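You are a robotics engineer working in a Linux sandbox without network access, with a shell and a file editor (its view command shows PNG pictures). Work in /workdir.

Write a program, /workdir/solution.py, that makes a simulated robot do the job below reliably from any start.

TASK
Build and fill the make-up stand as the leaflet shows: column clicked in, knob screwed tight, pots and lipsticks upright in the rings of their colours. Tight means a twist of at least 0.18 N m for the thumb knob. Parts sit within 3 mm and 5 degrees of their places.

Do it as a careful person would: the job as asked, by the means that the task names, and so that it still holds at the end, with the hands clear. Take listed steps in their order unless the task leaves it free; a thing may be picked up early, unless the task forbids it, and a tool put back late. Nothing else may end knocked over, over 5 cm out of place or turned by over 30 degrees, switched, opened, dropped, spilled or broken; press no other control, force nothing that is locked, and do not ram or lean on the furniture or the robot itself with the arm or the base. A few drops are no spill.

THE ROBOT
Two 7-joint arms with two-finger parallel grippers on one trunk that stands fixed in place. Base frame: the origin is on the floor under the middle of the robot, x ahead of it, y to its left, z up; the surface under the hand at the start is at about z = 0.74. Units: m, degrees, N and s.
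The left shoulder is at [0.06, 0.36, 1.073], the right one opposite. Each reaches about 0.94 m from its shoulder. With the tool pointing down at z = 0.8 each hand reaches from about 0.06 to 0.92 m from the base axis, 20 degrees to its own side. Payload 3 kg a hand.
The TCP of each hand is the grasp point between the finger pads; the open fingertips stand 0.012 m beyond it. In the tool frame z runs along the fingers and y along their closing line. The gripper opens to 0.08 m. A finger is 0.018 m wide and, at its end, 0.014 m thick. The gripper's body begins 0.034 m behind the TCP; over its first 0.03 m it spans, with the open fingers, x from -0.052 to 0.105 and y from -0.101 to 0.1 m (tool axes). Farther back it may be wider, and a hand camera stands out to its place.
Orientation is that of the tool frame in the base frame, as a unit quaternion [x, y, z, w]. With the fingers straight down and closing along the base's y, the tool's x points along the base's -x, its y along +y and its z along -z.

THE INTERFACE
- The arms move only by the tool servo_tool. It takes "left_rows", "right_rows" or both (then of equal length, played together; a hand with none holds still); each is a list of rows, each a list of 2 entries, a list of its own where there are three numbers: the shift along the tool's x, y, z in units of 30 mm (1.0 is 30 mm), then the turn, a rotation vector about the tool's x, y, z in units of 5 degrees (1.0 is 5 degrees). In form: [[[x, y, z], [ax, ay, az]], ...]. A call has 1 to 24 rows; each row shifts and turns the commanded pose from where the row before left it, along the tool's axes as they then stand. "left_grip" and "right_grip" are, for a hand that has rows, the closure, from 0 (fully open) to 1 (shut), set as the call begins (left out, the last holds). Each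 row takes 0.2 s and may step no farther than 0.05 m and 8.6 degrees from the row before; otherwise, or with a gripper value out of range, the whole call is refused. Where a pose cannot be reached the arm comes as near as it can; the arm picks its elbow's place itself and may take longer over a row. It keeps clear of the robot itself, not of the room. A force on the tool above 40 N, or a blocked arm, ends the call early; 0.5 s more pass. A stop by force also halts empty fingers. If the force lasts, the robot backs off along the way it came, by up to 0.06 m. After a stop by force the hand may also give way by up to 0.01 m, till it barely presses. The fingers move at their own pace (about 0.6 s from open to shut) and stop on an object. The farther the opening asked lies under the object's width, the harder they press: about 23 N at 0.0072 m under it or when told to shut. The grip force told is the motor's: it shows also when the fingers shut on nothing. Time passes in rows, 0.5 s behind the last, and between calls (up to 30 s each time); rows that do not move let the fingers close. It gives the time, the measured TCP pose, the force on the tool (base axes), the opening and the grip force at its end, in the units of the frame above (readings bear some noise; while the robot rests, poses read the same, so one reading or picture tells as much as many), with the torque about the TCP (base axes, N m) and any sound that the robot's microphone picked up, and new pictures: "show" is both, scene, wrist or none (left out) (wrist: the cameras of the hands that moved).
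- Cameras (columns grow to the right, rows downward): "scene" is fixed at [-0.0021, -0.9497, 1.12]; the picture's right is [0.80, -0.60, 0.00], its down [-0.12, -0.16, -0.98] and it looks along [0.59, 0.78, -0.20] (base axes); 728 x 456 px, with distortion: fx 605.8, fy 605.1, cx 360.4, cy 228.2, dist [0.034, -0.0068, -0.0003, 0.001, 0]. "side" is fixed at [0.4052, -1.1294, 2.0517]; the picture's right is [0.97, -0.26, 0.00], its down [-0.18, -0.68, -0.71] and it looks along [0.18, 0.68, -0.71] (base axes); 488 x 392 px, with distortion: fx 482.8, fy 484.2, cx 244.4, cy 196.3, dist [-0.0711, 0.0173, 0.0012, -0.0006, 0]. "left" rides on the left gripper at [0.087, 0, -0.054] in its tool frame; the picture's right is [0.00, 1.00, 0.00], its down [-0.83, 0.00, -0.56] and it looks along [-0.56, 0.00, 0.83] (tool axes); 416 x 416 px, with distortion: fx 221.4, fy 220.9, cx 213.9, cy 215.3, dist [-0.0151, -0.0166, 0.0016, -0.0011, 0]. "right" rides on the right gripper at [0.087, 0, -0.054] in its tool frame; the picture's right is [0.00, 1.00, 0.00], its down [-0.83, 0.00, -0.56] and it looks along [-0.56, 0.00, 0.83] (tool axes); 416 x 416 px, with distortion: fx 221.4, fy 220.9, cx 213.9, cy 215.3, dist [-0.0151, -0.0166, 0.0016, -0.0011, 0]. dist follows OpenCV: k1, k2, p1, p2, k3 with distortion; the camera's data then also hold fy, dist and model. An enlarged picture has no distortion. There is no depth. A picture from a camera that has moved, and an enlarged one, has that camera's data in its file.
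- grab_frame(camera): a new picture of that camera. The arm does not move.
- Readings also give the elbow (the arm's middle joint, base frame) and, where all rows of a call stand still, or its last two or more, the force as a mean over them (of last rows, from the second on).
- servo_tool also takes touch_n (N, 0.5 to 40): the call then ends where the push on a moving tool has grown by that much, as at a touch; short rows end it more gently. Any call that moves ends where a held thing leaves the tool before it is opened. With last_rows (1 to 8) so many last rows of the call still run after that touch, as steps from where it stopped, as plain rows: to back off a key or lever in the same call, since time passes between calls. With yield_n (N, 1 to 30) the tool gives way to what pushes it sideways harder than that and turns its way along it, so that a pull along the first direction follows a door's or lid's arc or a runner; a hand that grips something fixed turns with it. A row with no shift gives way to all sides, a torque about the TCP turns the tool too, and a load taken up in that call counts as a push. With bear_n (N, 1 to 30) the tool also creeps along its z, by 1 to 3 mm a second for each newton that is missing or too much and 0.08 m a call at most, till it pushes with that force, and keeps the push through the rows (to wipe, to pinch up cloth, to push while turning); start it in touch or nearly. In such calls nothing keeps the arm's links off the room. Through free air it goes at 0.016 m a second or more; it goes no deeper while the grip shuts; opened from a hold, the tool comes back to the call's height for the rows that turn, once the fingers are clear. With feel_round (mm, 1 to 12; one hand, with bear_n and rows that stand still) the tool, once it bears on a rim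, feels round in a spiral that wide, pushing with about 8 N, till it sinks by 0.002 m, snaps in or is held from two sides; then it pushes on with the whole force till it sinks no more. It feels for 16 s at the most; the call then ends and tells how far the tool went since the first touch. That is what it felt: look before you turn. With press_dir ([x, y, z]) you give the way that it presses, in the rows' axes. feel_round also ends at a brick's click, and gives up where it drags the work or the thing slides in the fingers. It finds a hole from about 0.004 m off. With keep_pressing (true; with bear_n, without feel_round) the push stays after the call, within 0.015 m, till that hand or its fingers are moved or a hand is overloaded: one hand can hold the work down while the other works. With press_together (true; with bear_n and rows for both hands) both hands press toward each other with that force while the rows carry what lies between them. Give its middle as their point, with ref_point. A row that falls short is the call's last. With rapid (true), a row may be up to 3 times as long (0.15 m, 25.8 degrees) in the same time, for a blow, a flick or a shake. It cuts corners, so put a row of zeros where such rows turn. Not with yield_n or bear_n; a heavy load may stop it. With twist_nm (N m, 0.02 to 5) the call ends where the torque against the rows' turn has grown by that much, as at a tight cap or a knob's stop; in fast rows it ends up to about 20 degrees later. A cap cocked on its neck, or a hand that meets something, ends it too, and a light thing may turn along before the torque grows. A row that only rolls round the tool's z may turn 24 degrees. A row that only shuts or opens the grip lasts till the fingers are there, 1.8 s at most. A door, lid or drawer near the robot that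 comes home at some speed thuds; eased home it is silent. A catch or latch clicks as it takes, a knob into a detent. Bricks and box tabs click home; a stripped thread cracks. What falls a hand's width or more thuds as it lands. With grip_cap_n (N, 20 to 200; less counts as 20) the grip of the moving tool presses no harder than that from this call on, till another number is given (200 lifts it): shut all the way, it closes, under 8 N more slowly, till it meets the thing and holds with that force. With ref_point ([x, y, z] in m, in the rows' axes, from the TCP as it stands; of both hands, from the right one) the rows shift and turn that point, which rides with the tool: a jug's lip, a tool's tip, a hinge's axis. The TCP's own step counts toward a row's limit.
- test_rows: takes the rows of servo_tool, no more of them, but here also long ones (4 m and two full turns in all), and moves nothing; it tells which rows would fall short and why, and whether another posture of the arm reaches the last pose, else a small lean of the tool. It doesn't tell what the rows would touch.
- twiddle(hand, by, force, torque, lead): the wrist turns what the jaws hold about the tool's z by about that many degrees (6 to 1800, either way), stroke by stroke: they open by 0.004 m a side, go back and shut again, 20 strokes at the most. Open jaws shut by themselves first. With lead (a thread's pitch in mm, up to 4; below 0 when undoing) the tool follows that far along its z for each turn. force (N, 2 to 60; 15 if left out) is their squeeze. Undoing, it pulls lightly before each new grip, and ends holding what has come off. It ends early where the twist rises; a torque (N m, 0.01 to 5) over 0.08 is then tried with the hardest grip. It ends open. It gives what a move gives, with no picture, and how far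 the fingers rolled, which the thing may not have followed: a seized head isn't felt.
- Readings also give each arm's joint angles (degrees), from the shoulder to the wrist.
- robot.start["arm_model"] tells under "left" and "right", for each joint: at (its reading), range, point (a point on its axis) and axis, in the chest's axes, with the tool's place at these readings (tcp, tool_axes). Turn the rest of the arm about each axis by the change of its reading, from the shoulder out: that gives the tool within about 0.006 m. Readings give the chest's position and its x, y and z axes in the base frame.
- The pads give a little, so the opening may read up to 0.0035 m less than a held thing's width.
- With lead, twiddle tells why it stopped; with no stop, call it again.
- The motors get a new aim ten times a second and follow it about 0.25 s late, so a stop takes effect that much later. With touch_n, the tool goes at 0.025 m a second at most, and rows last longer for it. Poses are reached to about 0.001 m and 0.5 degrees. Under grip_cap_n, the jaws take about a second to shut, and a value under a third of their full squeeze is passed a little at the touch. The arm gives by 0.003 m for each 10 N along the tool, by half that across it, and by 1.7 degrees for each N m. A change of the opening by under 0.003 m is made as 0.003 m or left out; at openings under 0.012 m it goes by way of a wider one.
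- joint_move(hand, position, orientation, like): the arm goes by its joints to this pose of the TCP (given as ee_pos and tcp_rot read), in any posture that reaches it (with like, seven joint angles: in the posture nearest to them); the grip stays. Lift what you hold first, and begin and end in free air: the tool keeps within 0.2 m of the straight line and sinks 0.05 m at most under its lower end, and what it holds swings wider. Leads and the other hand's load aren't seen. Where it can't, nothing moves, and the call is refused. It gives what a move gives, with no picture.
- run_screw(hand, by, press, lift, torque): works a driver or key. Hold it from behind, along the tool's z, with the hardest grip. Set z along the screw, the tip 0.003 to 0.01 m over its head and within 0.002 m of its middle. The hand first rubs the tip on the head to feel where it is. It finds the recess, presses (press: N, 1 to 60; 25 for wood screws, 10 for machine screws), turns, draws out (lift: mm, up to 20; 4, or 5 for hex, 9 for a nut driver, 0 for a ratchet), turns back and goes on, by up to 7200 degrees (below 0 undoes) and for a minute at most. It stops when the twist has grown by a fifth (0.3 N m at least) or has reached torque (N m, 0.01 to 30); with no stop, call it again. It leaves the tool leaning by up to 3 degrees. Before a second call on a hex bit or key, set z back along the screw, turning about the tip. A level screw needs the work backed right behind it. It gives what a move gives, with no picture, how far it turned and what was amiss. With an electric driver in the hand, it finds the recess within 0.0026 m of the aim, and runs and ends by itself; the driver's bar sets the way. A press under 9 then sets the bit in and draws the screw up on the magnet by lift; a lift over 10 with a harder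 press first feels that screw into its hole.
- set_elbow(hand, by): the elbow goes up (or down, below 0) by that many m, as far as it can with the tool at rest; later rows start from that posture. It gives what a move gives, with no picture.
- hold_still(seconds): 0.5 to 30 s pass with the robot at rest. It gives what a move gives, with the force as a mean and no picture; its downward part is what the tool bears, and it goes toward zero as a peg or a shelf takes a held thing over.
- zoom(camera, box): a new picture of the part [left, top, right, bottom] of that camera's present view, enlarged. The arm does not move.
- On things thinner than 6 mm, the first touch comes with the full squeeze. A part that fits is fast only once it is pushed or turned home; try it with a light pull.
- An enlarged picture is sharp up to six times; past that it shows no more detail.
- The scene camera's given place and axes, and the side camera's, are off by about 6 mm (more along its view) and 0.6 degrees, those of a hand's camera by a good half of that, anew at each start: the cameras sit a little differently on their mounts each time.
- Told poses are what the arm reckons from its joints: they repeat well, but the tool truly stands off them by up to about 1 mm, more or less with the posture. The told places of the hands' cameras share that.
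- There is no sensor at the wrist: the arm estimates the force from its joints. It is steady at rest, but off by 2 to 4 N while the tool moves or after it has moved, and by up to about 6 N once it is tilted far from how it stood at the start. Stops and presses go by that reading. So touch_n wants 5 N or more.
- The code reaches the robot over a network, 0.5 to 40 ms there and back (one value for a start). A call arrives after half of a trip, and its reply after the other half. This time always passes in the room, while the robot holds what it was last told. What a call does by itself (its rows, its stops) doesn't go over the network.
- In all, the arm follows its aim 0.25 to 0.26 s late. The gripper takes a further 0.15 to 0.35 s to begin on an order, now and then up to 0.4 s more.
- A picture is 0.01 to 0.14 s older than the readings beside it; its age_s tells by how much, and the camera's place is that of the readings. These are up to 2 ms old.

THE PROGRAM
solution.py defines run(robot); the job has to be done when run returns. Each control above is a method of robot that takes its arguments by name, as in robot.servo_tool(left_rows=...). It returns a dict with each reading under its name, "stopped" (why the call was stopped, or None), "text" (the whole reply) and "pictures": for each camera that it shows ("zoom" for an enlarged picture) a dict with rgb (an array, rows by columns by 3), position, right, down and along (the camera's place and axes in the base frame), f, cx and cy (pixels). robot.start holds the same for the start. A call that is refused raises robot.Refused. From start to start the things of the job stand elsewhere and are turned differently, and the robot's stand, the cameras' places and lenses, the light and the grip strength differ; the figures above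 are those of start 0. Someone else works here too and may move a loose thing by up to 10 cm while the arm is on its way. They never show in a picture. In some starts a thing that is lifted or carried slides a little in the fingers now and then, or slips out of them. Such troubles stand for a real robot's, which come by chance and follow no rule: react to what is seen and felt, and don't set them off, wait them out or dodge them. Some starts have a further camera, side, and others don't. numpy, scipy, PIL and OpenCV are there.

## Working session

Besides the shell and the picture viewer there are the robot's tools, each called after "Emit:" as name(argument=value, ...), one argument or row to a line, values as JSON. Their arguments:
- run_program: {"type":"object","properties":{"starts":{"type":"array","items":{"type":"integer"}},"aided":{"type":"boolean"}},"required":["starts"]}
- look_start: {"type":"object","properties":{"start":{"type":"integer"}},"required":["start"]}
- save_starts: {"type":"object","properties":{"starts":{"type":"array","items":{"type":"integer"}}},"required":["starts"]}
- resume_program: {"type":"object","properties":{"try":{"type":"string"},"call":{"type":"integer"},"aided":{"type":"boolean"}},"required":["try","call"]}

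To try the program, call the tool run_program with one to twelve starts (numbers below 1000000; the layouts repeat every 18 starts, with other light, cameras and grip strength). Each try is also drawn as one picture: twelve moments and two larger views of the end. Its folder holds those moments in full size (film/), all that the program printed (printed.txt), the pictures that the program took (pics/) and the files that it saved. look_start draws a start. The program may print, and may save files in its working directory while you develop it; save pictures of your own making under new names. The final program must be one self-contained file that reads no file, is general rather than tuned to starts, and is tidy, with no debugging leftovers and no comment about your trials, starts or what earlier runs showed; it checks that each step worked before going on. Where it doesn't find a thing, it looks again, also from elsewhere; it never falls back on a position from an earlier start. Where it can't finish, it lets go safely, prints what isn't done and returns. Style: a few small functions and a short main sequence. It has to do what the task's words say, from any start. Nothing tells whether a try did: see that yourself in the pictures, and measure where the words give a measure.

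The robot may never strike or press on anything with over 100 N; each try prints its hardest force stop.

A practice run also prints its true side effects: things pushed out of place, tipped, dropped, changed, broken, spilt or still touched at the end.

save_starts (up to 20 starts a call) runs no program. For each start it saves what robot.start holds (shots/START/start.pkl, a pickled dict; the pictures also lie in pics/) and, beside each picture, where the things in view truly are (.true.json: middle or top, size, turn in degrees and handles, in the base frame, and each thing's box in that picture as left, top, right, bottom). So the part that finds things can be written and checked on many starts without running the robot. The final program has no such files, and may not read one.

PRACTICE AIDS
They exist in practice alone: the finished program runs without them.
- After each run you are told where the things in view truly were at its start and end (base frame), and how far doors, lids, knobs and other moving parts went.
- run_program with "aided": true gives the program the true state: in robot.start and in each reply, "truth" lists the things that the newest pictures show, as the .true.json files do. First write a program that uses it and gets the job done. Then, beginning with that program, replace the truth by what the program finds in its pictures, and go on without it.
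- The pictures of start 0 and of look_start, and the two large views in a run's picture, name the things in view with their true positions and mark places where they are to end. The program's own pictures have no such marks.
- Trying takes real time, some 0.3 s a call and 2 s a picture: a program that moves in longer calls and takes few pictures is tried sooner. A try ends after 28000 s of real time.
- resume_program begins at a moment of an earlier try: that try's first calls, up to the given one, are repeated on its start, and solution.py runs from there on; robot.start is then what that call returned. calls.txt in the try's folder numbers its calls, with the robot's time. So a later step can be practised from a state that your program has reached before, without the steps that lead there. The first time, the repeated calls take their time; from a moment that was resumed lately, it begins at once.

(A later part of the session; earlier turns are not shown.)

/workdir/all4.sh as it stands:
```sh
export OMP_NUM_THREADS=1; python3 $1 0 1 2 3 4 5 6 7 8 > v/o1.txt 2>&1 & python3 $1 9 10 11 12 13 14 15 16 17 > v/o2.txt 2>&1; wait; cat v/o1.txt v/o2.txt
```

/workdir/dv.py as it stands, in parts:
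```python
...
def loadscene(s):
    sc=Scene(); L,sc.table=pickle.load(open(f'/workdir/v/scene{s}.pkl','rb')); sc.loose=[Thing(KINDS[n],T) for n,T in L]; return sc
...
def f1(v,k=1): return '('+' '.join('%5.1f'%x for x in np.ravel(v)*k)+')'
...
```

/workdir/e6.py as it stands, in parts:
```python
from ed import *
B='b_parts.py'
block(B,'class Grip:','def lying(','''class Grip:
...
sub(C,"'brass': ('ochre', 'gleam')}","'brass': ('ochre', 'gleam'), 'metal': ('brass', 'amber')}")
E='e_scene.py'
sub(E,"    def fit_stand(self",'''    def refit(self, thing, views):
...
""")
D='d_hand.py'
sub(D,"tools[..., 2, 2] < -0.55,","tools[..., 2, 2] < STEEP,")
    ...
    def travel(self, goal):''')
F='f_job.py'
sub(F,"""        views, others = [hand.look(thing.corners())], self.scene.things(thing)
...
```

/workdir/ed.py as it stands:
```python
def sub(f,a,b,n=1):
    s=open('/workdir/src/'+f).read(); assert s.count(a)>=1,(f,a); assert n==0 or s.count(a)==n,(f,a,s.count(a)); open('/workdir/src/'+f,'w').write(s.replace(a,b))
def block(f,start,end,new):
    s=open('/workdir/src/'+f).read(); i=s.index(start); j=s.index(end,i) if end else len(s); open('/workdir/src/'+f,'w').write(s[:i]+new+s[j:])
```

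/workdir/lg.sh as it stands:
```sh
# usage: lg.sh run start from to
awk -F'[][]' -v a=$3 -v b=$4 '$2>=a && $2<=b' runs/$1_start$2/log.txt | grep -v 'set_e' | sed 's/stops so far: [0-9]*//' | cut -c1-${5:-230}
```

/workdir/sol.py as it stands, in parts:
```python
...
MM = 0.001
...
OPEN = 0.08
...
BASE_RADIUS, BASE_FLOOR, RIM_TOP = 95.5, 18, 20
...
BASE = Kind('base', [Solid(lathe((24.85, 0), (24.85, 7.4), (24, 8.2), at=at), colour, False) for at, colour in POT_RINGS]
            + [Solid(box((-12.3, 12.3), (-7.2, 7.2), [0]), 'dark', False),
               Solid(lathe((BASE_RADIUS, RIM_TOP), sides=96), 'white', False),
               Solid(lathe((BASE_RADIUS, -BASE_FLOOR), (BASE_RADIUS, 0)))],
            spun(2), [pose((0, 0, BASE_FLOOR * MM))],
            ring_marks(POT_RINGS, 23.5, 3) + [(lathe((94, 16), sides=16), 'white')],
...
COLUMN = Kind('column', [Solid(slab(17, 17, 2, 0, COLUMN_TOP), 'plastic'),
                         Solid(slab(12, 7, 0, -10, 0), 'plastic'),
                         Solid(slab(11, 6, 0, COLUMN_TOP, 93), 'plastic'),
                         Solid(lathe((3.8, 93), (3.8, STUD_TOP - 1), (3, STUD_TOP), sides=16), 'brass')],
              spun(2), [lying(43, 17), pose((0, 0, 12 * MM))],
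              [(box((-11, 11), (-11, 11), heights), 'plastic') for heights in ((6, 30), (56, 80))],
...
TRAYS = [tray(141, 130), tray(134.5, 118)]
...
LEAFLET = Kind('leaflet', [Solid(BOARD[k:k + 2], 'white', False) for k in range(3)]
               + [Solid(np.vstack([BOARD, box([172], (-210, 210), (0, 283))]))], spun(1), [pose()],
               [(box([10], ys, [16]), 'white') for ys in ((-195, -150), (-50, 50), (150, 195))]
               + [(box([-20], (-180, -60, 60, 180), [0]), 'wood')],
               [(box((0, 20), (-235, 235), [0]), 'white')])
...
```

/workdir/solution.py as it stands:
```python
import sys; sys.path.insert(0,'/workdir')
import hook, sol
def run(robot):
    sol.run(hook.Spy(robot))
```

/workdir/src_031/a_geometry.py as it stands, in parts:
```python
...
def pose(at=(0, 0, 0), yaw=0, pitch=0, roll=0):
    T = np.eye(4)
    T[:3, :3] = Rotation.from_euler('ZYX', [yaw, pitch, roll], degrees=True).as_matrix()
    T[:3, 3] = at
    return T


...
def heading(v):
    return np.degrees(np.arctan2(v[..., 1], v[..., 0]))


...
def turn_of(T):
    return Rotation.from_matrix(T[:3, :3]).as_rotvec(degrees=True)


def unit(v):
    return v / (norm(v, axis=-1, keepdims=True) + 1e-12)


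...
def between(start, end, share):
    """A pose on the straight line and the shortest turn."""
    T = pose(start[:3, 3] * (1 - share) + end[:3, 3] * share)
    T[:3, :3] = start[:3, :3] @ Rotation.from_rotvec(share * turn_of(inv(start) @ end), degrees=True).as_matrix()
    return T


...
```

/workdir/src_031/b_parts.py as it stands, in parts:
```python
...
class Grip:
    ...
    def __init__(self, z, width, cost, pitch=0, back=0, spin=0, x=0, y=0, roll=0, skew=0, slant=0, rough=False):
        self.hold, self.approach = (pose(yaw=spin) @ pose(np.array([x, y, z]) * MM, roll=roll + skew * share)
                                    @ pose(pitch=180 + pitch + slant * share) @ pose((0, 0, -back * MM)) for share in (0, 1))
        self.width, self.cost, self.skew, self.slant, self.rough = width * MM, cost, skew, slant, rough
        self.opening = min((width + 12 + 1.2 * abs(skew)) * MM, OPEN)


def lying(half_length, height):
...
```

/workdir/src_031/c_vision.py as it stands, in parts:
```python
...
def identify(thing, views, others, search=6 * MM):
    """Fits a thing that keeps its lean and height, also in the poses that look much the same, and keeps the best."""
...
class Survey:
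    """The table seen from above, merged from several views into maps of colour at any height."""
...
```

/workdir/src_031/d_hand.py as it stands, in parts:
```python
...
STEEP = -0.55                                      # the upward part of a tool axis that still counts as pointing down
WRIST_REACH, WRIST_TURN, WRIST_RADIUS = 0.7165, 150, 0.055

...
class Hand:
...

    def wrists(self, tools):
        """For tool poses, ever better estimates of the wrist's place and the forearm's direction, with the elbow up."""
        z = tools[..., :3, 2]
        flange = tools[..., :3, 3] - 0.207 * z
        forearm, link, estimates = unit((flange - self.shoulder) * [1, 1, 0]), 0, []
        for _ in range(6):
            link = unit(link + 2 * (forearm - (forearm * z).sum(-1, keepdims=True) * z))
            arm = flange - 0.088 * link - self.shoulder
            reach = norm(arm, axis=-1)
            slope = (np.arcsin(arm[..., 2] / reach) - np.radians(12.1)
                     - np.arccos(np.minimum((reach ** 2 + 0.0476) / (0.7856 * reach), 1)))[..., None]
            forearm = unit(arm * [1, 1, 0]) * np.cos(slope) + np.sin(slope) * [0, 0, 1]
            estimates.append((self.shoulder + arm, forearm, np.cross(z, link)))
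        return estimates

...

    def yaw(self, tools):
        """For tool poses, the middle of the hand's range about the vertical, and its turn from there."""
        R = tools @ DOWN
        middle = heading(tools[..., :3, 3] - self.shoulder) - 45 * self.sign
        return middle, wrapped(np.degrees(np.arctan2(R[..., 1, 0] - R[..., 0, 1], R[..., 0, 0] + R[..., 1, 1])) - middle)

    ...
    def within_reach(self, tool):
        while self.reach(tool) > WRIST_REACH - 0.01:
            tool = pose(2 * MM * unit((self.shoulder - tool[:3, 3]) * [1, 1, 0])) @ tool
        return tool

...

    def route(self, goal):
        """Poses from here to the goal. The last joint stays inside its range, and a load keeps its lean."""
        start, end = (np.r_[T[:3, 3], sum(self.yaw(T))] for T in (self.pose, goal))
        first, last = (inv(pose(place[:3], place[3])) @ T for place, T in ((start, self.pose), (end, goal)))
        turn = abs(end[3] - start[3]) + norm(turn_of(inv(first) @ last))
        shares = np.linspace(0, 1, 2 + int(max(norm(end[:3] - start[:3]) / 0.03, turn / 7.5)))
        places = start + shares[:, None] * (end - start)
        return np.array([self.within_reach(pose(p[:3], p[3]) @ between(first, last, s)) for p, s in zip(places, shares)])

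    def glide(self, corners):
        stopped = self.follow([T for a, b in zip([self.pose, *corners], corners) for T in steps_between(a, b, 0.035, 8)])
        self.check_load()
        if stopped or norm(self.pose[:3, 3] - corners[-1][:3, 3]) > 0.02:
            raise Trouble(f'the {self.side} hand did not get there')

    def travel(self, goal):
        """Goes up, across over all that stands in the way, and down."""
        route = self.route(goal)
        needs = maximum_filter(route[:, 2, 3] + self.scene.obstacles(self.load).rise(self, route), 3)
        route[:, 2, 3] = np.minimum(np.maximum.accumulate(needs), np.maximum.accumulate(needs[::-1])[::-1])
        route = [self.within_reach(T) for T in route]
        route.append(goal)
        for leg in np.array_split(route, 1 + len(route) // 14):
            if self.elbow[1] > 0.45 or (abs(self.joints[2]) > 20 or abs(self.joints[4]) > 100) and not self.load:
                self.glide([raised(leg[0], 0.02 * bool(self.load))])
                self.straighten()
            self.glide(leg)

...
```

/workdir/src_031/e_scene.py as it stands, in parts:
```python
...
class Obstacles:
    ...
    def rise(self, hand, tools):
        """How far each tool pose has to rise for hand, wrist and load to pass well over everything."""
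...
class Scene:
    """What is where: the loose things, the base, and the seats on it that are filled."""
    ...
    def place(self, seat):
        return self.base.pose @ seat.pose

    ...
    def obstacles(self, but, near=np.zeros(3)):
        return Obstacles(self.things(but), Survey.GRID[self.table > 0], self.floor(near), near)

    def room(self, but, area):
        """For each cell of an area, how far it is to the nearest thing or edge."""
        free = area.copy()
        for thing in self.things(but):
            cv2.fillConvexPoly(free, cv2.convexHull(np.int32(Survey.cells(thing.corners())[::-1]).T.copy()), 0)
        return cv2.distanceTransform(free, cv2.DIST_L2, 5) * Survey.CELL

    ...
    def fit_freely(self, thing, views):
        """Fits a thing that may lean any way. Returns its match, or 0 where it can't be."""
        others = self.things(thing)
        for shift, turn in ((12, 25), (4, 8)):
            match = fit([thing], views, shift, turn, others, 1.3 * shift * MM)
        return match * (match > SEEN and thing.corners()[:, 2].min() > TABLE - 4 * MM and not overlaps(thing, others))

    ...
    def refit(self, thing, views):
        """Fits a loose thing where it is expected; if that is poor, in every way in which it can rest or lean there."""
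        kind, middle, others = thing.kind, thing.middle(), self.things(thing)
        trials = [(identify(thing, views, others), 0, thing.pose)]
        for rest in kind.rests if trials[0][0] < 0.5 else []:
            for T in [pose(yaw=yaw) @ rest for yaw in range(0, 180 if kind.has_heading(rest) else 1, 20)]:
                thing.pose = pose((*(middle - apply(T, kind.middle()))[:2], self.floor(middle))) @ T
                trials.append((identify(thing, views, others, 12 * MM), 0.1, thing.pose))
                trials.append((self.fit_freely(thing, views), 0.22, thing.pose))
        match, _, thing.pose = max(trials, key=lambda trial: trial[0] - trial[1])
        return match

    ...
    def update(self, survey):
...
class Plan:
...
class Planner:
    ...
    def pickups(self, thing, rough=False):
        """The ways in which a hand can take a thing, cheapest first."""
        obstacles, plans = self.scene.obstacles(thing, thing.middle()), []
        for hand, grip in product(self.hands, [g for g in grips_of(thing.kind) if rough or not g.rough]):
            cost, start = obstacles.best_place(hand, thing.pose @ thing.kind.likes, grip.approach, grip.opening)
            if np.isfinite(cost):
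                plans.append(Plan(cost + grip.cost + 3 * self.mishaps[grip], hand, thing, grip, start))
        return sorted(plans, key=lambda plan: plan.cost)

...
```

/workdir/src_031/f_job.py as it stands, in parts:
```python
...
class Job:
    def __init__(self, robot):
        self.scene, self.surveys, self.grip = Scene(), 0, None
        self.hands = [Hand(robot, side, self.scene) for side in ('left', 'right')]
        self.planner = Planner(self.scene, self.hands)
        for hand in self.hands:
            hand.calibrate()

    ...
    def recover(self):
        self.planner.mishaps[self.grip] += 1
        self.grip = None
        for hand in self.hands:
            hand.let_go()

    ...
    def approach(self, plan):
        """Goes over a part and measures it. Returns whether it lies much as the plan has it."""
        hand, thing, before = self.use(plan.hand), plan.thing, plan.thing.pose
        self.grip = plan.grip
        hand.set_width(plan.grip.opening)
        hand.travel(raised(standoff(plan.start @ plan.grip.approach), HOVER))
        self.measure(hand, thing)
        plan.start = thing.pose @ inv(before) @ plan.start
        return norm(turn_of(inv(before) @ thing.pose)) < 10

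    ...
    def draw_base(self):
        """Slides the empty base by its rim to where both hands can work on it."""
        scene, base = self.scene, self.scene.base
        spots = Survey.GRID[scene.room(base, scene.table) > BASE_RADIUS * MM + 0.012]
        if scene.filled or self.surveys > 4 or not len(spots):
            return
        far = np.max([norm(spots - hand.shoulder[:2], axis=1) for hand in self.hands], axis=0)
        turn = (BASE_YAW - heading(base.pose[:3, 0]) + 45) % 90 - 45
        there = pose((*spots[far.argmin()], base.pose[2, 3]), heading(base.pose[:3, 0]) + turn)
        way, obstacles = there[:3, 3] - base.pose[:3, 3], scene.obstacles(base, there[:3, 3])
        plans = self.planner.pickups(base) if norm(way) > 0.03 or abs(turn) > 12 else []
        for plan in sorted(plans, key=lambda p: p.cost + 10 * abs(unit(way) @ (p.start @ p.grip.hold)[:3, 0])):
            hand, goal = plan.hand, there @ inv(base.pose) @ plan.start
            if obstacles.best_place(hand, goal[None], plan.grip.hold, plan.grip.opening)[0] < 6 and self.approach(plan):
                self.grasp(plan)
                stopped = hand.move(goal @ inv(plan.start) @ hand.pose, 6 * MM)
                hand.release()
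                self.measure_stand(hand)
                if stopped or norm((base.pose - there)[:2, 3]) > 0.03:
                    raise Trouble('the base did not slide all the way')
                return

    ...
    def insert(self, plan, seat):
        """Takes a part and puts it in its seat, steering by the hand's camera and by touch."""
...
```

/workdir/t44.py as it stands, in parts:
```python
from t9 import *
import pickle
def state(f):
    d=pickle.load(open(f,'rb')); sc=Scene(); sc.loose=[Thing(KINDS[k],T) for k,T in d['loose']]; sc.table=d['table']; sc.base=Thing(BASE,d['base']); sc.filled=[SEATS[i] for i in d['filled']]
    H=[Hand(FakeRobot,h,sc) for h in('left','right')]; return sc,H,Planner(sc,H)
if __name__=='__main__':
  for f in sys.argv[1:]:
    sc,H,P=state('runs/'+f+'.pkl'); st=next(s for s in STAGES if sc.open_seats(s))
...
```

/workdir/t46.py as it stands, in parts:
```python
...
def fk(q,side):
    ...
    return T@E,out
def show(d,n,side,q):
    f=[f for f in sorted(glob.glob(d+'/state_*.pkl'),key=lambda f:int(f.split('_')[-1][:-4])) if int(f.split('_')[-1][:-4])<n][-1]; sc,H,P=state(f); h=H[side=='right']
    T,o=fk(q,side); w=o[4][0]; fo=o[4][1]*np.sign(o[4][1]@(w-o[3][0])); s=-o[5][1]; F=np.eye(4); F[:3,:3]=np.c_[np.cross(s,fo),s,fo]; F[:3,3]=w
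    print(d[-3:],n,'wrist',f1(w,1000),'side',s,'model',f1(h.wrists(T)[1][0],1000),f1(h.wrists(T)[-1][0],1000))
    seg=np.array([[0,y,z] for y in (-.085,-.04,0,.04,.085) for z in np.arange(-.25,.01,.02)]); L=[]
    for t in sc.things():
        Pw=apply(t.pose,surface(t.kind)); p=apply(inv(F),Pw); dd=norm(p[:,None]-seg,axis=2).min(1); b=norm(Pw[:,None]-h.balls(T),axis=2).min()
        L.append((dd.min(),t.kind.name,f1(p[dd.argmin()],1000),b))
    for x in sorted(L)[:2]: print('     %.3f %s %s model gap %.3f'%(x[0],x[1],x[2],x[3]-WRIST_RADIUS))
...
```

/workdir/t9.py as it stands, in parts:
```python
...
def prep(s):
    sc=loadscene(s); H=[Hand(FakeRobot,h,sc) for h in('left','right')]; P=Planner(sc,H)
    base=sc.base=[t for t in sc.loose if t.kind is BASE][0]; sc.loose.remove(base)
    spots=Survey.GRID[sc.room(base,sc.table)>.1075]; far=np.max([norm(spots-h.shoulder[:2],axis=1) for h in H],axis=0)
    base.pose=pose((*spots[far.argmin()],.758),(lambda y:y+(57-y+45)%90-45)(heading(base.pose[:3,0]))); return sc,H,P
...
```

```bash
cd /workdir; cat > /tmp/e.py <<'EOF'
from ed import *
sub('e_scene.py',"""        trials = [(identify(thing, views, others), 0, thing.pose)]
""","""        upright = abs(thing.pose[2, 2]) > 0.999
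        trials = [(identify(thing, views, others), 0, thing.pose)]
""")
sub('e_scene.py',"""                trials.append((self.fit_freely(thing, views), 0.22, thing.pose))
""","""                if not upright:
                    trials.append((self.fit_freely(thing, views), 0.22, thing.pose))
""")
sub('e_scene.py',"if that is poor, in every way in which it can rest or lean there.","if that is poor, in every way in which it can rest there, or lean if it fell.")
sub('d_hand.py',"np.cross(z, link)))","self.sign * np.cross(z, link)))")
sub('d_hand.py',"0.7165, 150, 0.055","0.7165, 150, 0.06")
EOF
python3 /tmp/e.py; ./build.sh; python3 t46.py 031 | cut -c1-200; cat t6.py | head -30; python3 - <<'EOF'
import sys; sys.path.insert(0,'/workdir')
from t6 import *
for s in range(18):
    sc=loadscene(s); b=[t for t in sc.loose if t.kind is BASE][0]
    print(s,'base',f1(b.pose[:2,3],100),'%.0f'%(heading(b.pose[:3,0])%90),'front %.3f'%Survey.GRID[sc.table>0][:,0].min(),[f1(t.pose[:2,3],100)+'%.0f'%heading(t.pose[:3,0]) for t in sc.loose if t.kind in TRAYS+[COLUMN,LEAFLET]])
EOF
```

```text
235 237 wrist (731.5 -179.5 903.2) side [ 0.47 -0.79  0.4 ] model (727.0 -170.8 899.4) (731.0 -178.5 902.8)
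     0.056 purple lipstick (-45.0 -108.7  12.7) model gap -0.007
     0.073 purple lipstick (-69.5 -70.4   6.6) model gap 0.013
240 48 wrist (711.0 306.0 898.3) side [-0.54 -0.77 -0.34] model (692.8 259.5 889.7) (692.6 257.5 889.7)
     0.059 divider (-35.2 109.9  30.6) model gap 0.017
     0.076 divider (-58.3  57.2  35.9) model gap 0.021
244 229 wrist (670.2 -98.4 915.0) side [ 0.16 -0.97 -0.2 ] model (673.5 -112.1 912.7) (671.9 -106.6 913.5)
     0.056 column (-39.6 -84.2  29.0) model gap -0.015
     0.099 orange lipstick (-28.7 126.6  74.6) model gap 0.076
251 249 wrist (705.0 -139.8 867.8) side [ 0.53 -0.78  0.32] model (697.0 -125.7 863.5) (702.6 -136.0 866.4)
     0.054 pink pot (-27.6 -112.5  28.0) model gap -0.012
     0.068 base (-52.4 -105.4  28.0) model gap 0.004
221 48 wrist (701.7 248.0 921.7) side [-0.71 -0.06 -0.71] model (673.8 235.7 892.7) (702.5 248.1 922.7)
     0.054 divider (-20.9 120.4  25.4) model gap -0.013
     0.090 divider (-78.7 117.4  20.7) model gap 0.027
from dv import *
import sys,os
def views(s):
    f=f'v/views{s}.pkl'
    if not os.path.exists(f):
        vs=oldviews(s)
        for v in vs: v.maps={}
        pickle.dump(vs,open(f,'wb'))
    return pickle.load(open(f,'rb'))
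if __name__=='__main__':
  for s in map(int,sys.argv[1:]):
    t0=time.time(); S=Survey(views(s)); TT=[t for t in T_true(s) if 'divider' in t['name']]
    poses=[pose((0,0,TRAY),yaw) for yaw in np.arange(0,180,10)]
    sc=np.array([S.score(DIVIDER,T) for T in poses]); best=sc.max(0); out=[]
    for k in range(40):
        i,j=np.unravel_index(best.argmax(),best.shape); T=pose((*S.GRID[i,j],0))@poses[sc[:,i,j].argmax()]; q=best[i,j]
        best[norm(S.GRID-S.GRID[i,j],axis=-1)<0.012]=-1
        th=Thing(DIVIDER,T); m=fit(th,S.views,(4,4,2),(0,0,6))
        d=[norm(th.pose[:2,3]-t['centre'][:2]) for t in TT]; ok=min(d)<.005
        out.append((k,q,m,int(np.argmin(d)) if ok else -1))
    tr={}
    for k,q,m,i in out:
        if i>=0 and i not in tr: tr[i]='%d:%.2f/%.2f'%(k,q,m)
    g=sorted([o for o in out if o[3]<0],key=lambda o:-o[2])[:3]
    print(s,'%.0fs'%(time.time()-t0),len(TT),list(tr.values()),'ghost',['%d:%.2f/%.2f'%o[:3] for o in g])
0 base ( 76.1  10.7) 7 front 0.540 ['( 76.7  42.0)6', '( 74.0 -20.9)0', '(100.1  17.8)9', '( 86.3  34.6)-86']
1 base ( 78.0   8.6) 64 front 0.540 ['( 71.8  41.9)7', '( 73.8 -20.7)-0', '(100.9   4.0)-13', '( 92.2  29.6)-102']
2 base ( 76.7  11.9) 35 front 0.540 ['( 77.8  42.9)2', '( 74.0 -21.0)1', '( 97.1  10.0)8', '( 76.9  12.1)-55']
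3 base ( 71.0  10.7) 54 front 0.540 ['( 70.6  39.7)-2', '( 74.3 -21.0)0', '( 99.5   8.0)4', '( 92.9  36.4)97']
4 base ( 75.5  16.2) 89 front 0.540 ['( 73.1  45.9)0', '( 74.3 -16.1)0', '( 97.7   4.0)16', '( 88.7  34.0)-115']
5 base ( 70.7   3.6) 42 front 0.540 ['( 74.0  34.9)0', '( 73.7 -25.9)-0', '(100.9  13.5)2', '( 93.2  18.5)2']
6 base ( 70.5   0.3) 43 front 0.540 ['( 71.5  32.2)-1', '( 74.0 -31.0)0', '( 99.4  -8.0)11', '( 97.4  26.6)-52']
7 base ( 76.9   4.4) 0 front 0.540 ['( 78.1  39.7)10', '( 74.2 -26.0)-0', '(101.1   1.4)-7', '( 94.0  19.9)-45']
8 base ( 71.4   0.4) 84 front 0.542 ['( 72.3  37.4)7', '( 74.2 -26.0)-0', '( 99.7  -2.4)-2', '( 95.2  19.0)28']
9 base ( 69.5  16.2) 76 front 0.538 ['( 73.8  45.0)0', '( 74.1 -16.1)0', '(100.3   8.7)-11', '( 92.4  46.1)107']
10 base ( 75.7   2.1) 29 front 0.542 ['( 70.1  34.6)0', '( 74.2 -26.1)-0', '( 99.3   1.0)1', '( 88.3  21.8)-86']
11 base ( 68.8  12.2) 10 front 0.542 ['( 79.0  47.4)-1', '( 74.1 -16.1)-0', '(100.4  20.7)7', '( 81.7  29.4)177']
12 base ( 71.8  -4.1) 66 front 0.542 ['( 76.4  32.8)3', '( 73.9 -31.0)0', '(101.4  11.6)-14', '( 81.2  13.9)-178']
13 base ( 73.7   7.2) 7 front 0.540 ['( 72.4  41.9)-2', '( 74.1 -21.0)-0', '( 99.5  16.3)-1', '( 90.7  38.2)97']
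14 base ( 70.1  20.8) 79 front 0.540 ['( 76.2  52.9)-6', '( 74.1 -10.9)-0', '( 95.9  25.4)7', '( 84.2  43.7)172']
15 base ( 78.4   7.0) 45 front 0.540 ['( 74.5  40.5)-18', '( 73.9 -21.1)0', '(100.7   4.4)1', '( 78.9   7.0)45']
16 base ( 79.4   1.2) 83 front 0.540 ['( 78.3  39.1)12', '( 74.2 -25.9)-0', '(100.9  -0.1)-9', '( 80.6  20.5)149']
17 base ( 70.5   7.2) 63 front 0.542 ['( 76.8  43.7)5', '( 74.2 -20.9)0', '(100.0   3.3)6', '( 87.2  18.1)-84']
```

```bash
cd /workdir; cat > t47.py <<'EOF'
from t46 import *
import t46
def wr(self,tools,sw):
    z = tools[..., :3, 2]
    flange = tools[..., :3, 3] - 0.207 * z
    forearm, link, estimates = unit((flange - self.shoulder) * [1, 1, 0]), 0, []
    for _ in range(6):
        link = unit(link + 2 * (forearm - (forearm * z).sum(-1, keepdims=True) * z))
        arm = flange - 0.088 * link - self.shoulder
        reach = norm(arm, axis=-1)
        slope = (np.arcsin(arm[..., 2] / reach) - np.radians(12.1)
                 - np.arccos(np.minimum((reach ** 2 + 0.0476) / (0.7856 * reach), 1)))[..., None]
        forearm = unit(arm * [1, 1, 0]) * np.cos(slope) + np.sin(slope) * [0, 0, 1]+sw*np.cross([0,0,1],unit(arm))
        estimates.append((self.shoulder + arm, forearm, self.sign * np.cross(z, link)))
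    return estimates
for d in sorted(glob.glob('runs/031*')):
    last=-9
    for l in open(d+'/log.txt'):
        m=re.match(r'\[(\d+)\].*the (\w+) \w+ leant.*(\[.*\])',l)
        if m and int(m[1])>last+3:
            last=int(m[1]); q=eval(m[3]); T,o=fk(q,m[2]); sc,H,P=state(sorted(glob.glob(d+'/state_*.pkl'))[0]); h=H[m[2]=='right']
            print(d,q,f1(o[4][0],1000),f1(T[:3,3],1000),f1(T[:3,2],100),[f1(wr(h,T,s)[-1][0],1000) for s in (-.12,0,.12)])
EOF
python3 t47.py; sh lg.sh 031 240 25 60 220
```

```text
runs/031_start235 [14.6, 82.8, 1.2, 38.3, -29.3, 21.5, -141.5] (731.5 -179.5 903.2) (919.0 -124.6 791.7) ( 65.2   0.3 -75.8) ['(723.2 -161.1 896.0)', '(731.0 -178.5 902.8)', '(737.8 -188.5 908.6)']
runs/031_start235 [14.6, 83.4, 1.3, 37.2, -29.3, 21.5, -141.5] (732.0 -179.0 903.1) (920.5 -123.8 793.3) ( 65.9   0.5 -75.3) ['(723.8 -160.6 895.9)', '(731.6 -178.0 902.6)', '(738.1 -187.8 908.3)']
runs/031_start240 [-3.9, 69.4, 14.1, 66.8, -47.2, 6.5, -147.7] (711.0 306.0 898.3) (891.4 228.5 788.7) ( 63.8 -10.6 -76.3) ['(709.7 304.0 897.5)', '(692.6 257.5 889.7)', '(696.3 211.2 899.3)']
runs/031_start244 [26.2, 68.6, -5.1, 63.8, 22.1, 18.7, -23.5] (670.2 -98.4 915.0) (838.3 -42.0 776.6) ( 43.6  25.1 -86.4) ['(669.0 -86.2 917.9)', '(671.9 -106.6 913.5)', '(680.9 -129.6 911.3)']
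runs/031_start251 [18.0, 83.0, 2.0, 43.5, -25.9, 9.2, -153.5] (705.0 -139.8 867.8) (890.8 -50.5 777.7) ( 68.7  17.9 -70.5) ['(688.4 -102.0 861.1)', '(702.6 -136.0 866.4)', '(716.0 -153.2 875.1)']
[28] survey seat column m0.00 False (3.3 -4.7 0.2)
[28] SURVEY 20 loose 0 filled; down: [('column', '(931.9 232.5 757.0)')]
[28] GRASP base left cost 0.0 tilt 0 dir 9 cam 113 reach 0.602 at (619.7 -32.9 780.9)
[32] fit base m0.82 (1.9 0.1 0.4) (-0.0 -0.0 0.6) at (708.2 3.8 759.3) 
[35] lower -0.5 (0.1 0.3) Fz 1
[41] fit base m0.89 (-0.5 -0.8 -1.2) (0.0 0.0 -0.8) at (649.6 -0.2 758.5) 
[41] NUDGE column
[45] fit column m0.69 (-2.9 1.6 0.1) (-0.0 -0.0 0.7) at (975.1 269.4 757.1) 
[47] lower -0.0 (0.7 -0.0) Fz 11
[48]    servo l  (891.5 228.7 789.5) F (0.7 1.9 9.1) w0.0  the left forearm leant on something, up to 20 N [-3.9, 69.4, 14.1, 66.8, -47.2, 6.5, -147.7]
[49]    servo l  (889.8 229.7 862.9) F (-0.9 -0.4 1.4) w0.0  the left forearm leant on something, up to 11 N [-7.3, 59.7, 18.6, 74.4, -46.5, 10.8, -149.6]
```

```bash
cd /workdir; cat > /tmp/e.py <<'EOF'
from ed import *
block('d_hand.py',"    def wrists(self","    def yaw(self",'''    def wrist(self, tools, swivel=0):
        """For tool poses, the wrist's place, the forearm's direction and the side to which the wrist bulges."""
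        z = tools[..., :3, 2]
        flange = tools[..., :3, 3] - 0.207 * z
        forearm, link = unit((flange - self.shoulder) * [1, 1, 0]), 0
        for _ in range(6):
            link = unit(link + 2 * (forearm - (forearm * z).sum(-1, keepdims=True) * z))
            arm = flange - 0.088 * link - self.shoulder
            reach, ahead = norm(arm, axis=-1), unit(arm * [1, 1, 0])
            slope = (np.arcsin(arm[..., 2] / reach) - np.radians(12.1)
                     - np.arccos(np.minimum((reach ** 2 + 0.0476) / (0.7856 * reach), 1)))[..., None]
            forearm = ahead * np.cos(slope) + np.sin(slope) * [0, 0, 1] + swivel * np.cross([0, 0, 1], ahead)
        return self.shoulder + arm, forearm, self.sign * np.cross(z, link)

    def reach(self, tools):
        return norm(self.wrist(tools)[0] - self.shoulder, axis=-1)

    def balls(self, tools):
        """For tool poses, the middles of some balls that fill the forearm and the wrist, wherever the elbow may swivel."""
        return np.stack([wrist + out * side - back * forearm
                         for wrist, forearm, side in (self.wrist(tools, swivel) for swivel in (-0.1, 0, 0.1))
                         for out, back in ((0, 0), (0.085, 0), (0.05, 0.08), (0, 0.16))], -2)

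''')
sub('f_job.py',"""        spots = Survey.GRID[scene.room(base, scene.table) > BASE_RADIUS * MM + 0.012]
""","""        spots = Survey.GRID[scene.room(base, scene.table) > BASE_RADIUS * MM + 0.012]
""")
EOF
python3 /tmp/e.py; ./build.sh; sed -i 's/f1(h.wrists(T)\[1\]\[0\],1000),f1(h.wrists(T)\[-1\]\[0\],1000)/f1(h.wrist(T)[0],1000)/' t46.py; python3 t46.py 031 | cut -c1-200
sed -i 's/far=np.max(\[norm(spots-h.shoulder\[:2\],axis=1) for h in H\],axis=0)/far=np.max([norm(spots-h.shoulder[:2],axis=1) for h in H],axis=0)+2*np.maximum(float(os.environ.get("BX",0))-spots[:,0],0)/' t9.py; sh all4.sh t9.py | cut -c1-170; BX=0.71 sh all4.sh t9.py | cut -c1-170
```

```text
235 237 wrist (731.5 -179.5 903.2) side [ 0.47 -0.79  0.4 ] model (731.0 -178.5 902.8)
     0.056 purple lipstick (-45.0 -108.7  12.7) model gap -0.008
     0.073 purple lipstick (-69.5 -70.4   6.6) model gap 0.001
240 48 wrist (711.0 306.0 898.3) side [-0.54 -0.77 -0.34] model (692.6 257.5 889.7)
     0.059 divider (-35.2 109.9  30.6) model gap -0.006
     0.076 divider (-58.3  57.2  35.9) model gap 0.022
244 229 wrist (670.2 -98.4 915.0) side [ 0.16 -0.97 -0.2 ] model (671.9 -106.6 913.5)
     0.056 column (-39.6 -84.2  29.0) model gap -0.014
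     0.099 orange lipstick (-28.7 126.6  74.6) model gap 0.065
251 249 wrist (705.0 -139.8 867.8) side [ 0.53 -0.78  0.32] model (702.6 -136.0 866.4)
     0.054 pink pot (-27.6 -112.5  28.0) model gap -0.012
     0.068 base (-52.4 -105.4  28.0) model gap 0.001
221 48 wrist (701.7 248.0 921.7) side [-0.71 -0.06 -0.71] model (702.5 248.1 922.7)
     0.054 divider (-20.9 120.4  25.4) model gap -0.013
     0.090 divider (-78.7 117.4  20.7) model gap 0.026
0 7s ( 64.6   1.6) 57 l7.0/t42 | r7.8/t30 | l3.3/t15 | l0.0/t0 | l0.0/t0 | r1.7/t15
1 21s ( 64.6   2.0) 57 RR-(921.6 295.8) | Rr19.8/t40( 70.0 -42.0) | l2.9/t15 | l0.0/t0 | l0.0/t0 | r1.8/t15
2 9s ( 64.6   1.6) 57 l0.0/t44 | r14.3/t30 | l3.3/t15 | l1.1/t10 | l0.0/t0 | r1.7/t15
3 19s ( 64.8   1.6) 57 RR-(928.7 364.0) | Rr14.8/t45( 72.0 -42.0) | l3.7/t15 | l0.0/t0 | l0.0/t0 | r3.5/t30
4 16s ( 64.8   6.4) 57 Rl13.8/t35s35( 77.3  15.8) | r9.9/t30 | l2.2/t15 | l0.0/t0 | l0.0/t0 | r3.0/t0
5 12s ( 64.6   0.0) 57 Rl5.3/t25( 92.3  10.0) | r4.5/t0 | l3.7/t0 | l0.0/t0 | l0.0/t0 | r1.7/t15
6 12s ( 64.6   0.0) 57 RR-(974.4 265.7) | r4.0/t0 | r3.2/t25 | l0.0/t0 | l0.0/t0 | r1.7/t15
7 15s ( 64.6   0.0) 57 Rl16.0/t25s35( 72.0  14.5) | r5.0/t30 | l3.7/t0 | l0.1/t0 | l0.0/t0 | r1.7/t15
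8 7s ( 64.8   0.0) 57 l2.0/t45 | r12.9/t30 | l3.7/t0 | l0.0/t0 | l0.0/t0 | r1.7/t15
9 18s ( 64.6   6.4) 57 RR-(924.3 460.6) | l6.2/t30 | l2.2/t15 | l0.0/t0 | l0.5/t0 | r1.7/t15
10 30s ( 64.8   0.0) 57 Rl21.6/t20s35( 77.3   5.8) | Rr24.0/t40( 78.0 -48.0) | l3.7/t0 | l0.0/t0 | l0.0/t0 | r1.8/t15
11 32s ( 64.8   6.6) 57 Rl4.6/t0( 82.0  27.5) | Rr16.9/t36( 64.0  26.0) | l2.3/t15 | l1.1/t10 | l0.0/t0 | l1.7/t15
12 32s ( 64.8   0.0) 57 Rl27.5/t20s15( 79.3  -1.8) | Rr16.7/t40( 64.0 -50.0) | l3.7/t0 | l0.0/t0 | l0.0/t0 | r1.8/t15
13 17s ( 64.6   1.6) 57 RR-(907.1 382.1) | Rr13.9/t36( 68.0  20.0) | l3.3/t15 | l0.0/t0 | l0.0/t0 | r2.4/t30
14 6s ( 64.6  11.6) 57 l0.1/t45 | l9.4/t30 | l2.4/t15 | l1.1/t10 | l0.0/t0 | r6.5/t30
15 13s ( 64.6   1.4) 57 l0.0/t48 | Rr16.5/t40( 64.0  20.0) | l3.5/t15 | l0.0/t0 | l0.0/t0 | r3.1/t30
16 17s ( 64.6   0.0) 57 Rl4.8/t0( 82.0  19.5) | r4.0/t0 | l3.7/t0 | l0.0/t0 | l2.5/t0 | r2.4/t30
17 16s ( 64.8   1.6) 57 Rl8.4/t25s25( 90.0  19.5) | Rr15.0/t45( 66.0 -42.0) | l3.7/t15 | l0.0/t0 | l0.0/t0 | r2.6/t15
0 14s ( 71.0   1.8) 57 l7.0/t42 | Rr11.0/t36( 62.0  18.0) | l4.6/t0 | l0.0/t0 | l0.0/t0 | r3.2/t0
1 20s ( 71.0   2.0) 57 RR-(921.6 295.8) | Rr19.8/t40( 68.0 -42.0) | l4.5/t0 | l0.0/t0 | l0.0/t0 | l3.0/t0
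2 14s ( 68.8   1.6) 57 l0.0/t44 | Rr10.0/t36( 64.0  20.0) | l3.7/t0 | l1.1/t10 | l0.0/t0 | l1.8/t15
3 25s ( 71.0   1.6) 57 RR-(928.7 364.0) | Rr16.5/t45( 62.0  18.0) | l4.8/t0 | l0.0/t0 | l0.0/t0 | r3.5/t30
4 22s ( 71.0   6.6) 57 Rl14.8/t35s35( 74.3  24.0) | Rr6.6/t15( 62.0  22.0) | l3.7/t0 | l0.0/t0 | l0.0/t0 | r4.4/t15
5 26s ( 71.0   0.0) 57 Rl6.9/t25( 94.0  17.5) | r9.8/t0 | l7.1/t0 | l0.0/t0 | l0.0/t0 | r4.4/t15
6 14s ( 71.0   0.0) 57 RR-(974.4 265.7) | r9.8/t0 | l7.1/t0 | l0.0/t0 | l0.0/t0 | r4.4/t15
7 27s ( 71.0   0.0) 57 Rl16.6/t25s35( 59.3  24.2) | Rr10.5/t30( 62.0  18.0) | l7.1/t0 | l0.1/t0 | l0.0/t0 | r3.8/t0
8 19s ( 71.0   0.0) 57 l2.0/t45 | Rr10.3/t30( 62.0  14.0) | l7.1/t0 | l0.0/t0 | l0.0/t0 | r4.4/t15
9 26s ( 71.0   6.6) 57 RR-(924.3 460.6) | Rr13.6/t30( 62.0  22.0) | l3.7/t0 | l0.0/t0 | l0.5/t0 | l4.4/t15
10 25s ( 71.0   0.0) 57 Rl17.9/t35s35( 70.3  14.0) | Rr26.9/t40( 62.0  14.0) | l7.1/t0 | l0.0/t0 | l0.0/t0 | r4.2/t0
11 32s ( 71.0   6.6) 57 Rl4.4/t20( 74.3  26.0) | Rr16.8/t36( 64.0  24.0) | l3.7/t0 | l1.1/t10 | l0.0/t0 | l2.4/t30
12 127s ( 71.0   0.0) 57 RRl9.9/t35( 59.7  14.0) | Rr19.2/t40( 60.0  12.0) | l7.1/t0 | l0.0/t0 | l0.0/t0 | r4.2/t0
13 26s ( 71.0   1.6) 57 RR-(907.1 382.1) | Rr6.3/t15( 64.0  20.0) Rr13.9/t36( 66.0  20.0) | l4.8/t0 | l0.0/t0 | l0.0/t0 | r2.4/t30
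14 10s ( 71.0  11.6) 57 l0.1/t45 | RR-(884.1  65.4) | l3.7/t0 | l1.1/t10 | l0.0/t0 | r6.5/t30
15 13s ( 66.6   1.4) 57 l0.0/t48 | Rr16.5/t40( 64.0  20.0) | l3.7/t0 | l0.0/t0 | l0.0/t0 | r3.1/t30
16 18s ( 71.0   0.0) 57 Rl4.9/t20( 72.3  16.0) | r9.8/t0 | l7.1/t0 | l0.0/t0 | l2.5/t0 | r4.4/t15
17 22s ( 71.0   1.6) 57 Rl8.4/t25s25( 74.3  20.0) | Rr21.4/t36( 66.0  20.0) | l4.8/t0 | l0.0/t0 | l0.0/t0 | l2.4/t30
```

```bash
cd /workdir; diff -r src src_031 | grep -c '^[<>]'; grep -n "def wrist\|upright\|WRIST_RADIUS =" src/*.py | head; BX=0.676 sh all4.sh t9.py | cut -c1-170
```

```text
28
src/d_hand.py:7:WRIST_REACH, WRIST_TURN, WRIST_RADIUS = 0.7165, 150, 0.06
src/d_hand.py:55:    def wrist(self, tools, swivel=0):
src/e_scene.py:177:        upright = abs(thing.pose[2, 2]) > 0.999
src/e_scene.py:183:                if not upright:
0 14s ( 67.6   1.8) 57 l7.0/t42 | Rr10.3/t36( 64.0 -42.0) | l3.7/t0 | l0.0/t0 | l0.0/t0 | r2.8/t15
1 19s ( 67.6   2.0) 57 RR-(921.6 295.8) | Rr19.8/t40( 66.0 -42.0) | l3.7/t0 | l0.0/t0 | l0.0/t0 | r1.8/t15
2 23s ( 67.6   1.6) 57 l0.0/t44 | Rr10.0/t36( 64.0  20.0) | l3.7/t0 | l1.1/t10 | l0.0/t0 | r1.7/t15
3 23s ( 67.6   1.6) 57 RR-(928.7 364.0) | Rr15.5/t45( 68.0 -42.0) | l3.7/t0 | l0.0/t0 | l0.0/t0 | r3.5/t30
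4 15s ( 67.6   6.4) 57 Rl15.1/t35s35( 74.3  26.0) | r12.3/t0 | l3.7/t0 | l0.0/t0 | l0.0/t0 | r3.1/t0
5 14s ( 67.6   0.0) 57 Rl5.8/t25( 92.0  15.5) | r4.5/t0 | l3.7/t0 | l0.0/t0 | l0.0/t0 | r1.7/t15
6 20s ( 67.6   0.0) 57 RR-(974.4 265.7) | r4.0/t0 | l3.7/t0 | l0.0/t0 | l0.0/t0 | r1.7/t15
7 13s ( 67.6   0.0) 57 Rl16.2/t25s35( 74.0  14.5) | r5.0/t30 | l3.7/t0 | l0.1/t0 | l0.0/t0 | r3.0/t0
8 5s ( 67.6   0.0) 57 l2.0/t45 | r12.9/t30 | l3.7/t0 | l0.0/t0 | l0.0/t0 | r1.7/t15
9 17s ( 67.6   6.4) 57 RR-(924.3 460.6) | l15.6/t30 | l3.7/t0 | l0.0/t0 | l0.5/t0 | l2.0/t15
10 20s ( 67.6   0.0) 57 Rl21.3/t35s25( 62.0  14.5) | Rr24.0/t40( 78.0 -48.0) | l3.7/t0 | l0.0/t0 | l0.0/t0 | r3.0/t0
11 24s ( 67.6   6.6) 57 Rl4.6/t20( 74.3  26.0) | Rr16.9/t36( 64.0  26.0) | l3.7/t0 | l1.1/t10 | l0.0/t0 | l2.4/t30
12 227s ( 67.6   0.0) 57 RRl12.0/t20( 61.7  14.0) | Rr16.7/t40( 76.0 -50.0) | l3.7/t0 | l0.0/t0 | l0.0/t0 | r3.0/t0
13 16s ( 67.6   1.6) 57 RR-(907.1 382.1) | Rr13.9/t36( 64.0  20.0) | l3.7/t0 | l0.0/t0 | l0.0/t0 | r2.4/t30
14 7s ( 67.6  11.6) 57 l0.1/t45 | RR-(884.1  65.4) | l2.5/t15 | l1.1/t10 | l0.0/t0 | r6.5/t30
15 11s ( 66.6   1.4) 57 l0.0/t48 | Rr16.5/t40( 64.0  20.0) | l3.7/t0 | l0.0/t0 | l0.0/t0 | r3.1/t30
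16 17s ( 67.6   0.0) 57 Rl5.5/t20( 60.7  26.2) | r4.0/t0 | l3.7/t0 | l0.0/t0 | l2.5/t0 | r2.4/t30
17 16s ( 67.6   1.6) 57 Rl8.4/t25s25( 90.0  19.5) | Rr17.5/t36( 64.0  20.0) | l3.7/t0 | l0.0/t0 | l0.0/t0 | r3.0/t0
```

```bash
cd /workdir; cat > /tmp/e.py <<'EOF'
from ed import *
sub('b_parts.py',"""        self.opening = min((width + 12 + 1.2 * abs(skew)) * MM, OPEN)
""","""        self.opening = min((width + 12 + 1.2 * abs(skew)) * MM, OPEN)
        self.traits = self, (z, width)             # a mishap counts against this grip, and against all at the same spot
""")
sub('e_scene.py',"""                plans.append(Plan(cost + grip.cost + 3 * self.mishaps[grip], hand, thing, grip, start))
""","""                cost += grip.cost + 3 * sum(self.mishaps[trait] for trait in grip.traits)
                plans.append(Plan(cost, hand, thing, grip, start))
""")
sub('f_job.py',"self.scene, self.surveys, self.grip = Scene(), 0, None","self.scene, self.surveys, self.tried = Scene(), 0, ()")
sub('f_job.py',"""        self.planner.mishaps[self.grip] += 1
        self.grip = None
""","""        self.planner.mishaps.update(self.tried)
        self.tried = ()
""")
sub('f_job.py',"        self.grip = plan.grip\n","        self.tried = plan.grip.traits\n")
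block('d_hand.py',"    def route(self","    def glide(self",'''    def route(self, goal, edge):
        """Poses from here to the goal. The last joint stays inside its range.

        A load keeps its lean, and is carried low and well inside the table's edge.
        """
        start, end = (np.r_[T[:3, 3], sum(self.yaw(T))] for T in (self.pose, goal))
        first, last = (inv(pose(place[:3], place[3])) @ T for place, T in ((start, self.pose), (end, goal)))
        turn, length = abs(end[3] - start[3]) + norm(turn_of(inv(first) @ last)), norm(end[:3] - start[:3])
        shares = np.linspace(0, 1, 2 + int(max(length / 0.03, turn / 7.5)))
        places = start + shares[:, None] * (end - start)
        if self.load:
            places[:, 0] += np.clip(edge + 0.19 - places[:, 0], 0, np.minimum(shares, 1 - shares) * length)
            places[:, 2] = places[:, 2].min()
        return np.array([self.within_reach(pose(p[:3], p[3]) @ between(first, last, s)) for p, s in zip(places, shares)])

''')
sub('d_hand.py',"""        route = self.route(goal)
        needs = maximum_filter(route[:, 2, 3] + self.scene.obstacles(self.load).rise(self, route), 3)
""","""        obstacles = self.scene.obstacles(self.load)
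        route = self.route(goal, obstacles.front)
        needs = maximum_filter(route[:, 2, 3] + obstacles.rise(self, route), 3)
""")
EOF
python3 /tmp/e.py; ./build.sh; grep -n "green\|pot" runs/031_start240/log.txt | grep -v "survey seat" | cut -c1-200 | head -40
```

```text
30:[124] GRASP pink pot right cost 3.9 tilt 0 dir 144 cam -165 reach 0.685 at (820.1 -255.1 776.1)
31:[130] fit pot m0.88 (-1.2 0.3 0.2) (-0.0 0.0 0.0) at (818.8 -254.8 747.2) 
34:[141] held pot m0.90 (0.2 -0.2 -0.4) (0.3 0.3 0.0)  
38:[150] seat pot m0.64 (0.2 -0.5 0.0) (0.1 0.7 -0.0) at (705.0 7.9 758.7) 
39:[150] GRASP green pot right cost 3.9 tilt 0 dir -80 cam -75 reach 0.599 at (739.4 -331.9 776.0)
40:[154] fit pot m0.60 (2.3 14.8 3.4) (29.0 0.1 -1.9) at (741.7 -317.1 750.4) #5 (m0 0.36)
41:[154] GRASP pink pot right cost 4.0 tilt 0 dir 2 cam -135 reach 0.689 at (831.0 -386.3 776.0)
42:[157] fit pot m0.99 (-0.2 0.0 0.2) (-0.0 0.0 -0.0) at (830.9 -386.3 747.2) 
45:[168] held pot m0.81 (-1.1 0.1 -0.7) (-0.2 0.2 0.0)  
49:[177] seat pot m0.61 (0.2 0.0 3.9) (0.5 -0.3 -0.0) at (595.5 -11.7 760.7) #1 (m0 0.45)
50:[177] GRASP green pot right cost 4.1 tilt 30 dir 0 cam -180 reach 0.693 at (909.0 -285.0 774.3)
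52:[184] fit pot m0.72 (-1.9 0.4 -0.1) (0.0 0.0 0.0) at (909.6 -284.6 739.9) 
55:[196] held pot m0.79 (-0.9 0.1 0.2) (-0.6 -0.1 0.3)  
59:[205] seat pot m0.76 (0.3 -0.9 0.0) (-1.2 -0.5 -0.0) at (661.4 -60.5 758.6) 
60:[205] GRASP green pot right cost 4.8 tilt 15 dir 75 cam -77 reach 0.591 at (741.1 -332.8 781.5)
62:[210] fit pot m0.43 (-1.1 -0.7 0.0) (0.0 0.0 4.7) at (740.6 -317.8 750.4) 
64:[216] held pot m0.38 (-0.0 0.1 4.6) (-0.2 6.3 -0.0)  #6 (m0 0.19)
66:[223] held pot m0.35 (-0.4 0.1 0.7) (0.0 -0.0 0.0)  
70:[232] seat pot m0.62 (-0.9 -0.8 2.9) (-0.7 1.3 -0.0) at (637.5 53.0 760.7) #2 (m0 0.46)
```

```bash
cd /workdir; cp sol.py solution.py; python3 -m pyflakes solution.py 2>&1 | head; python3 -c "import solution"
```

```text
python3.13: No module named pyflakes
```

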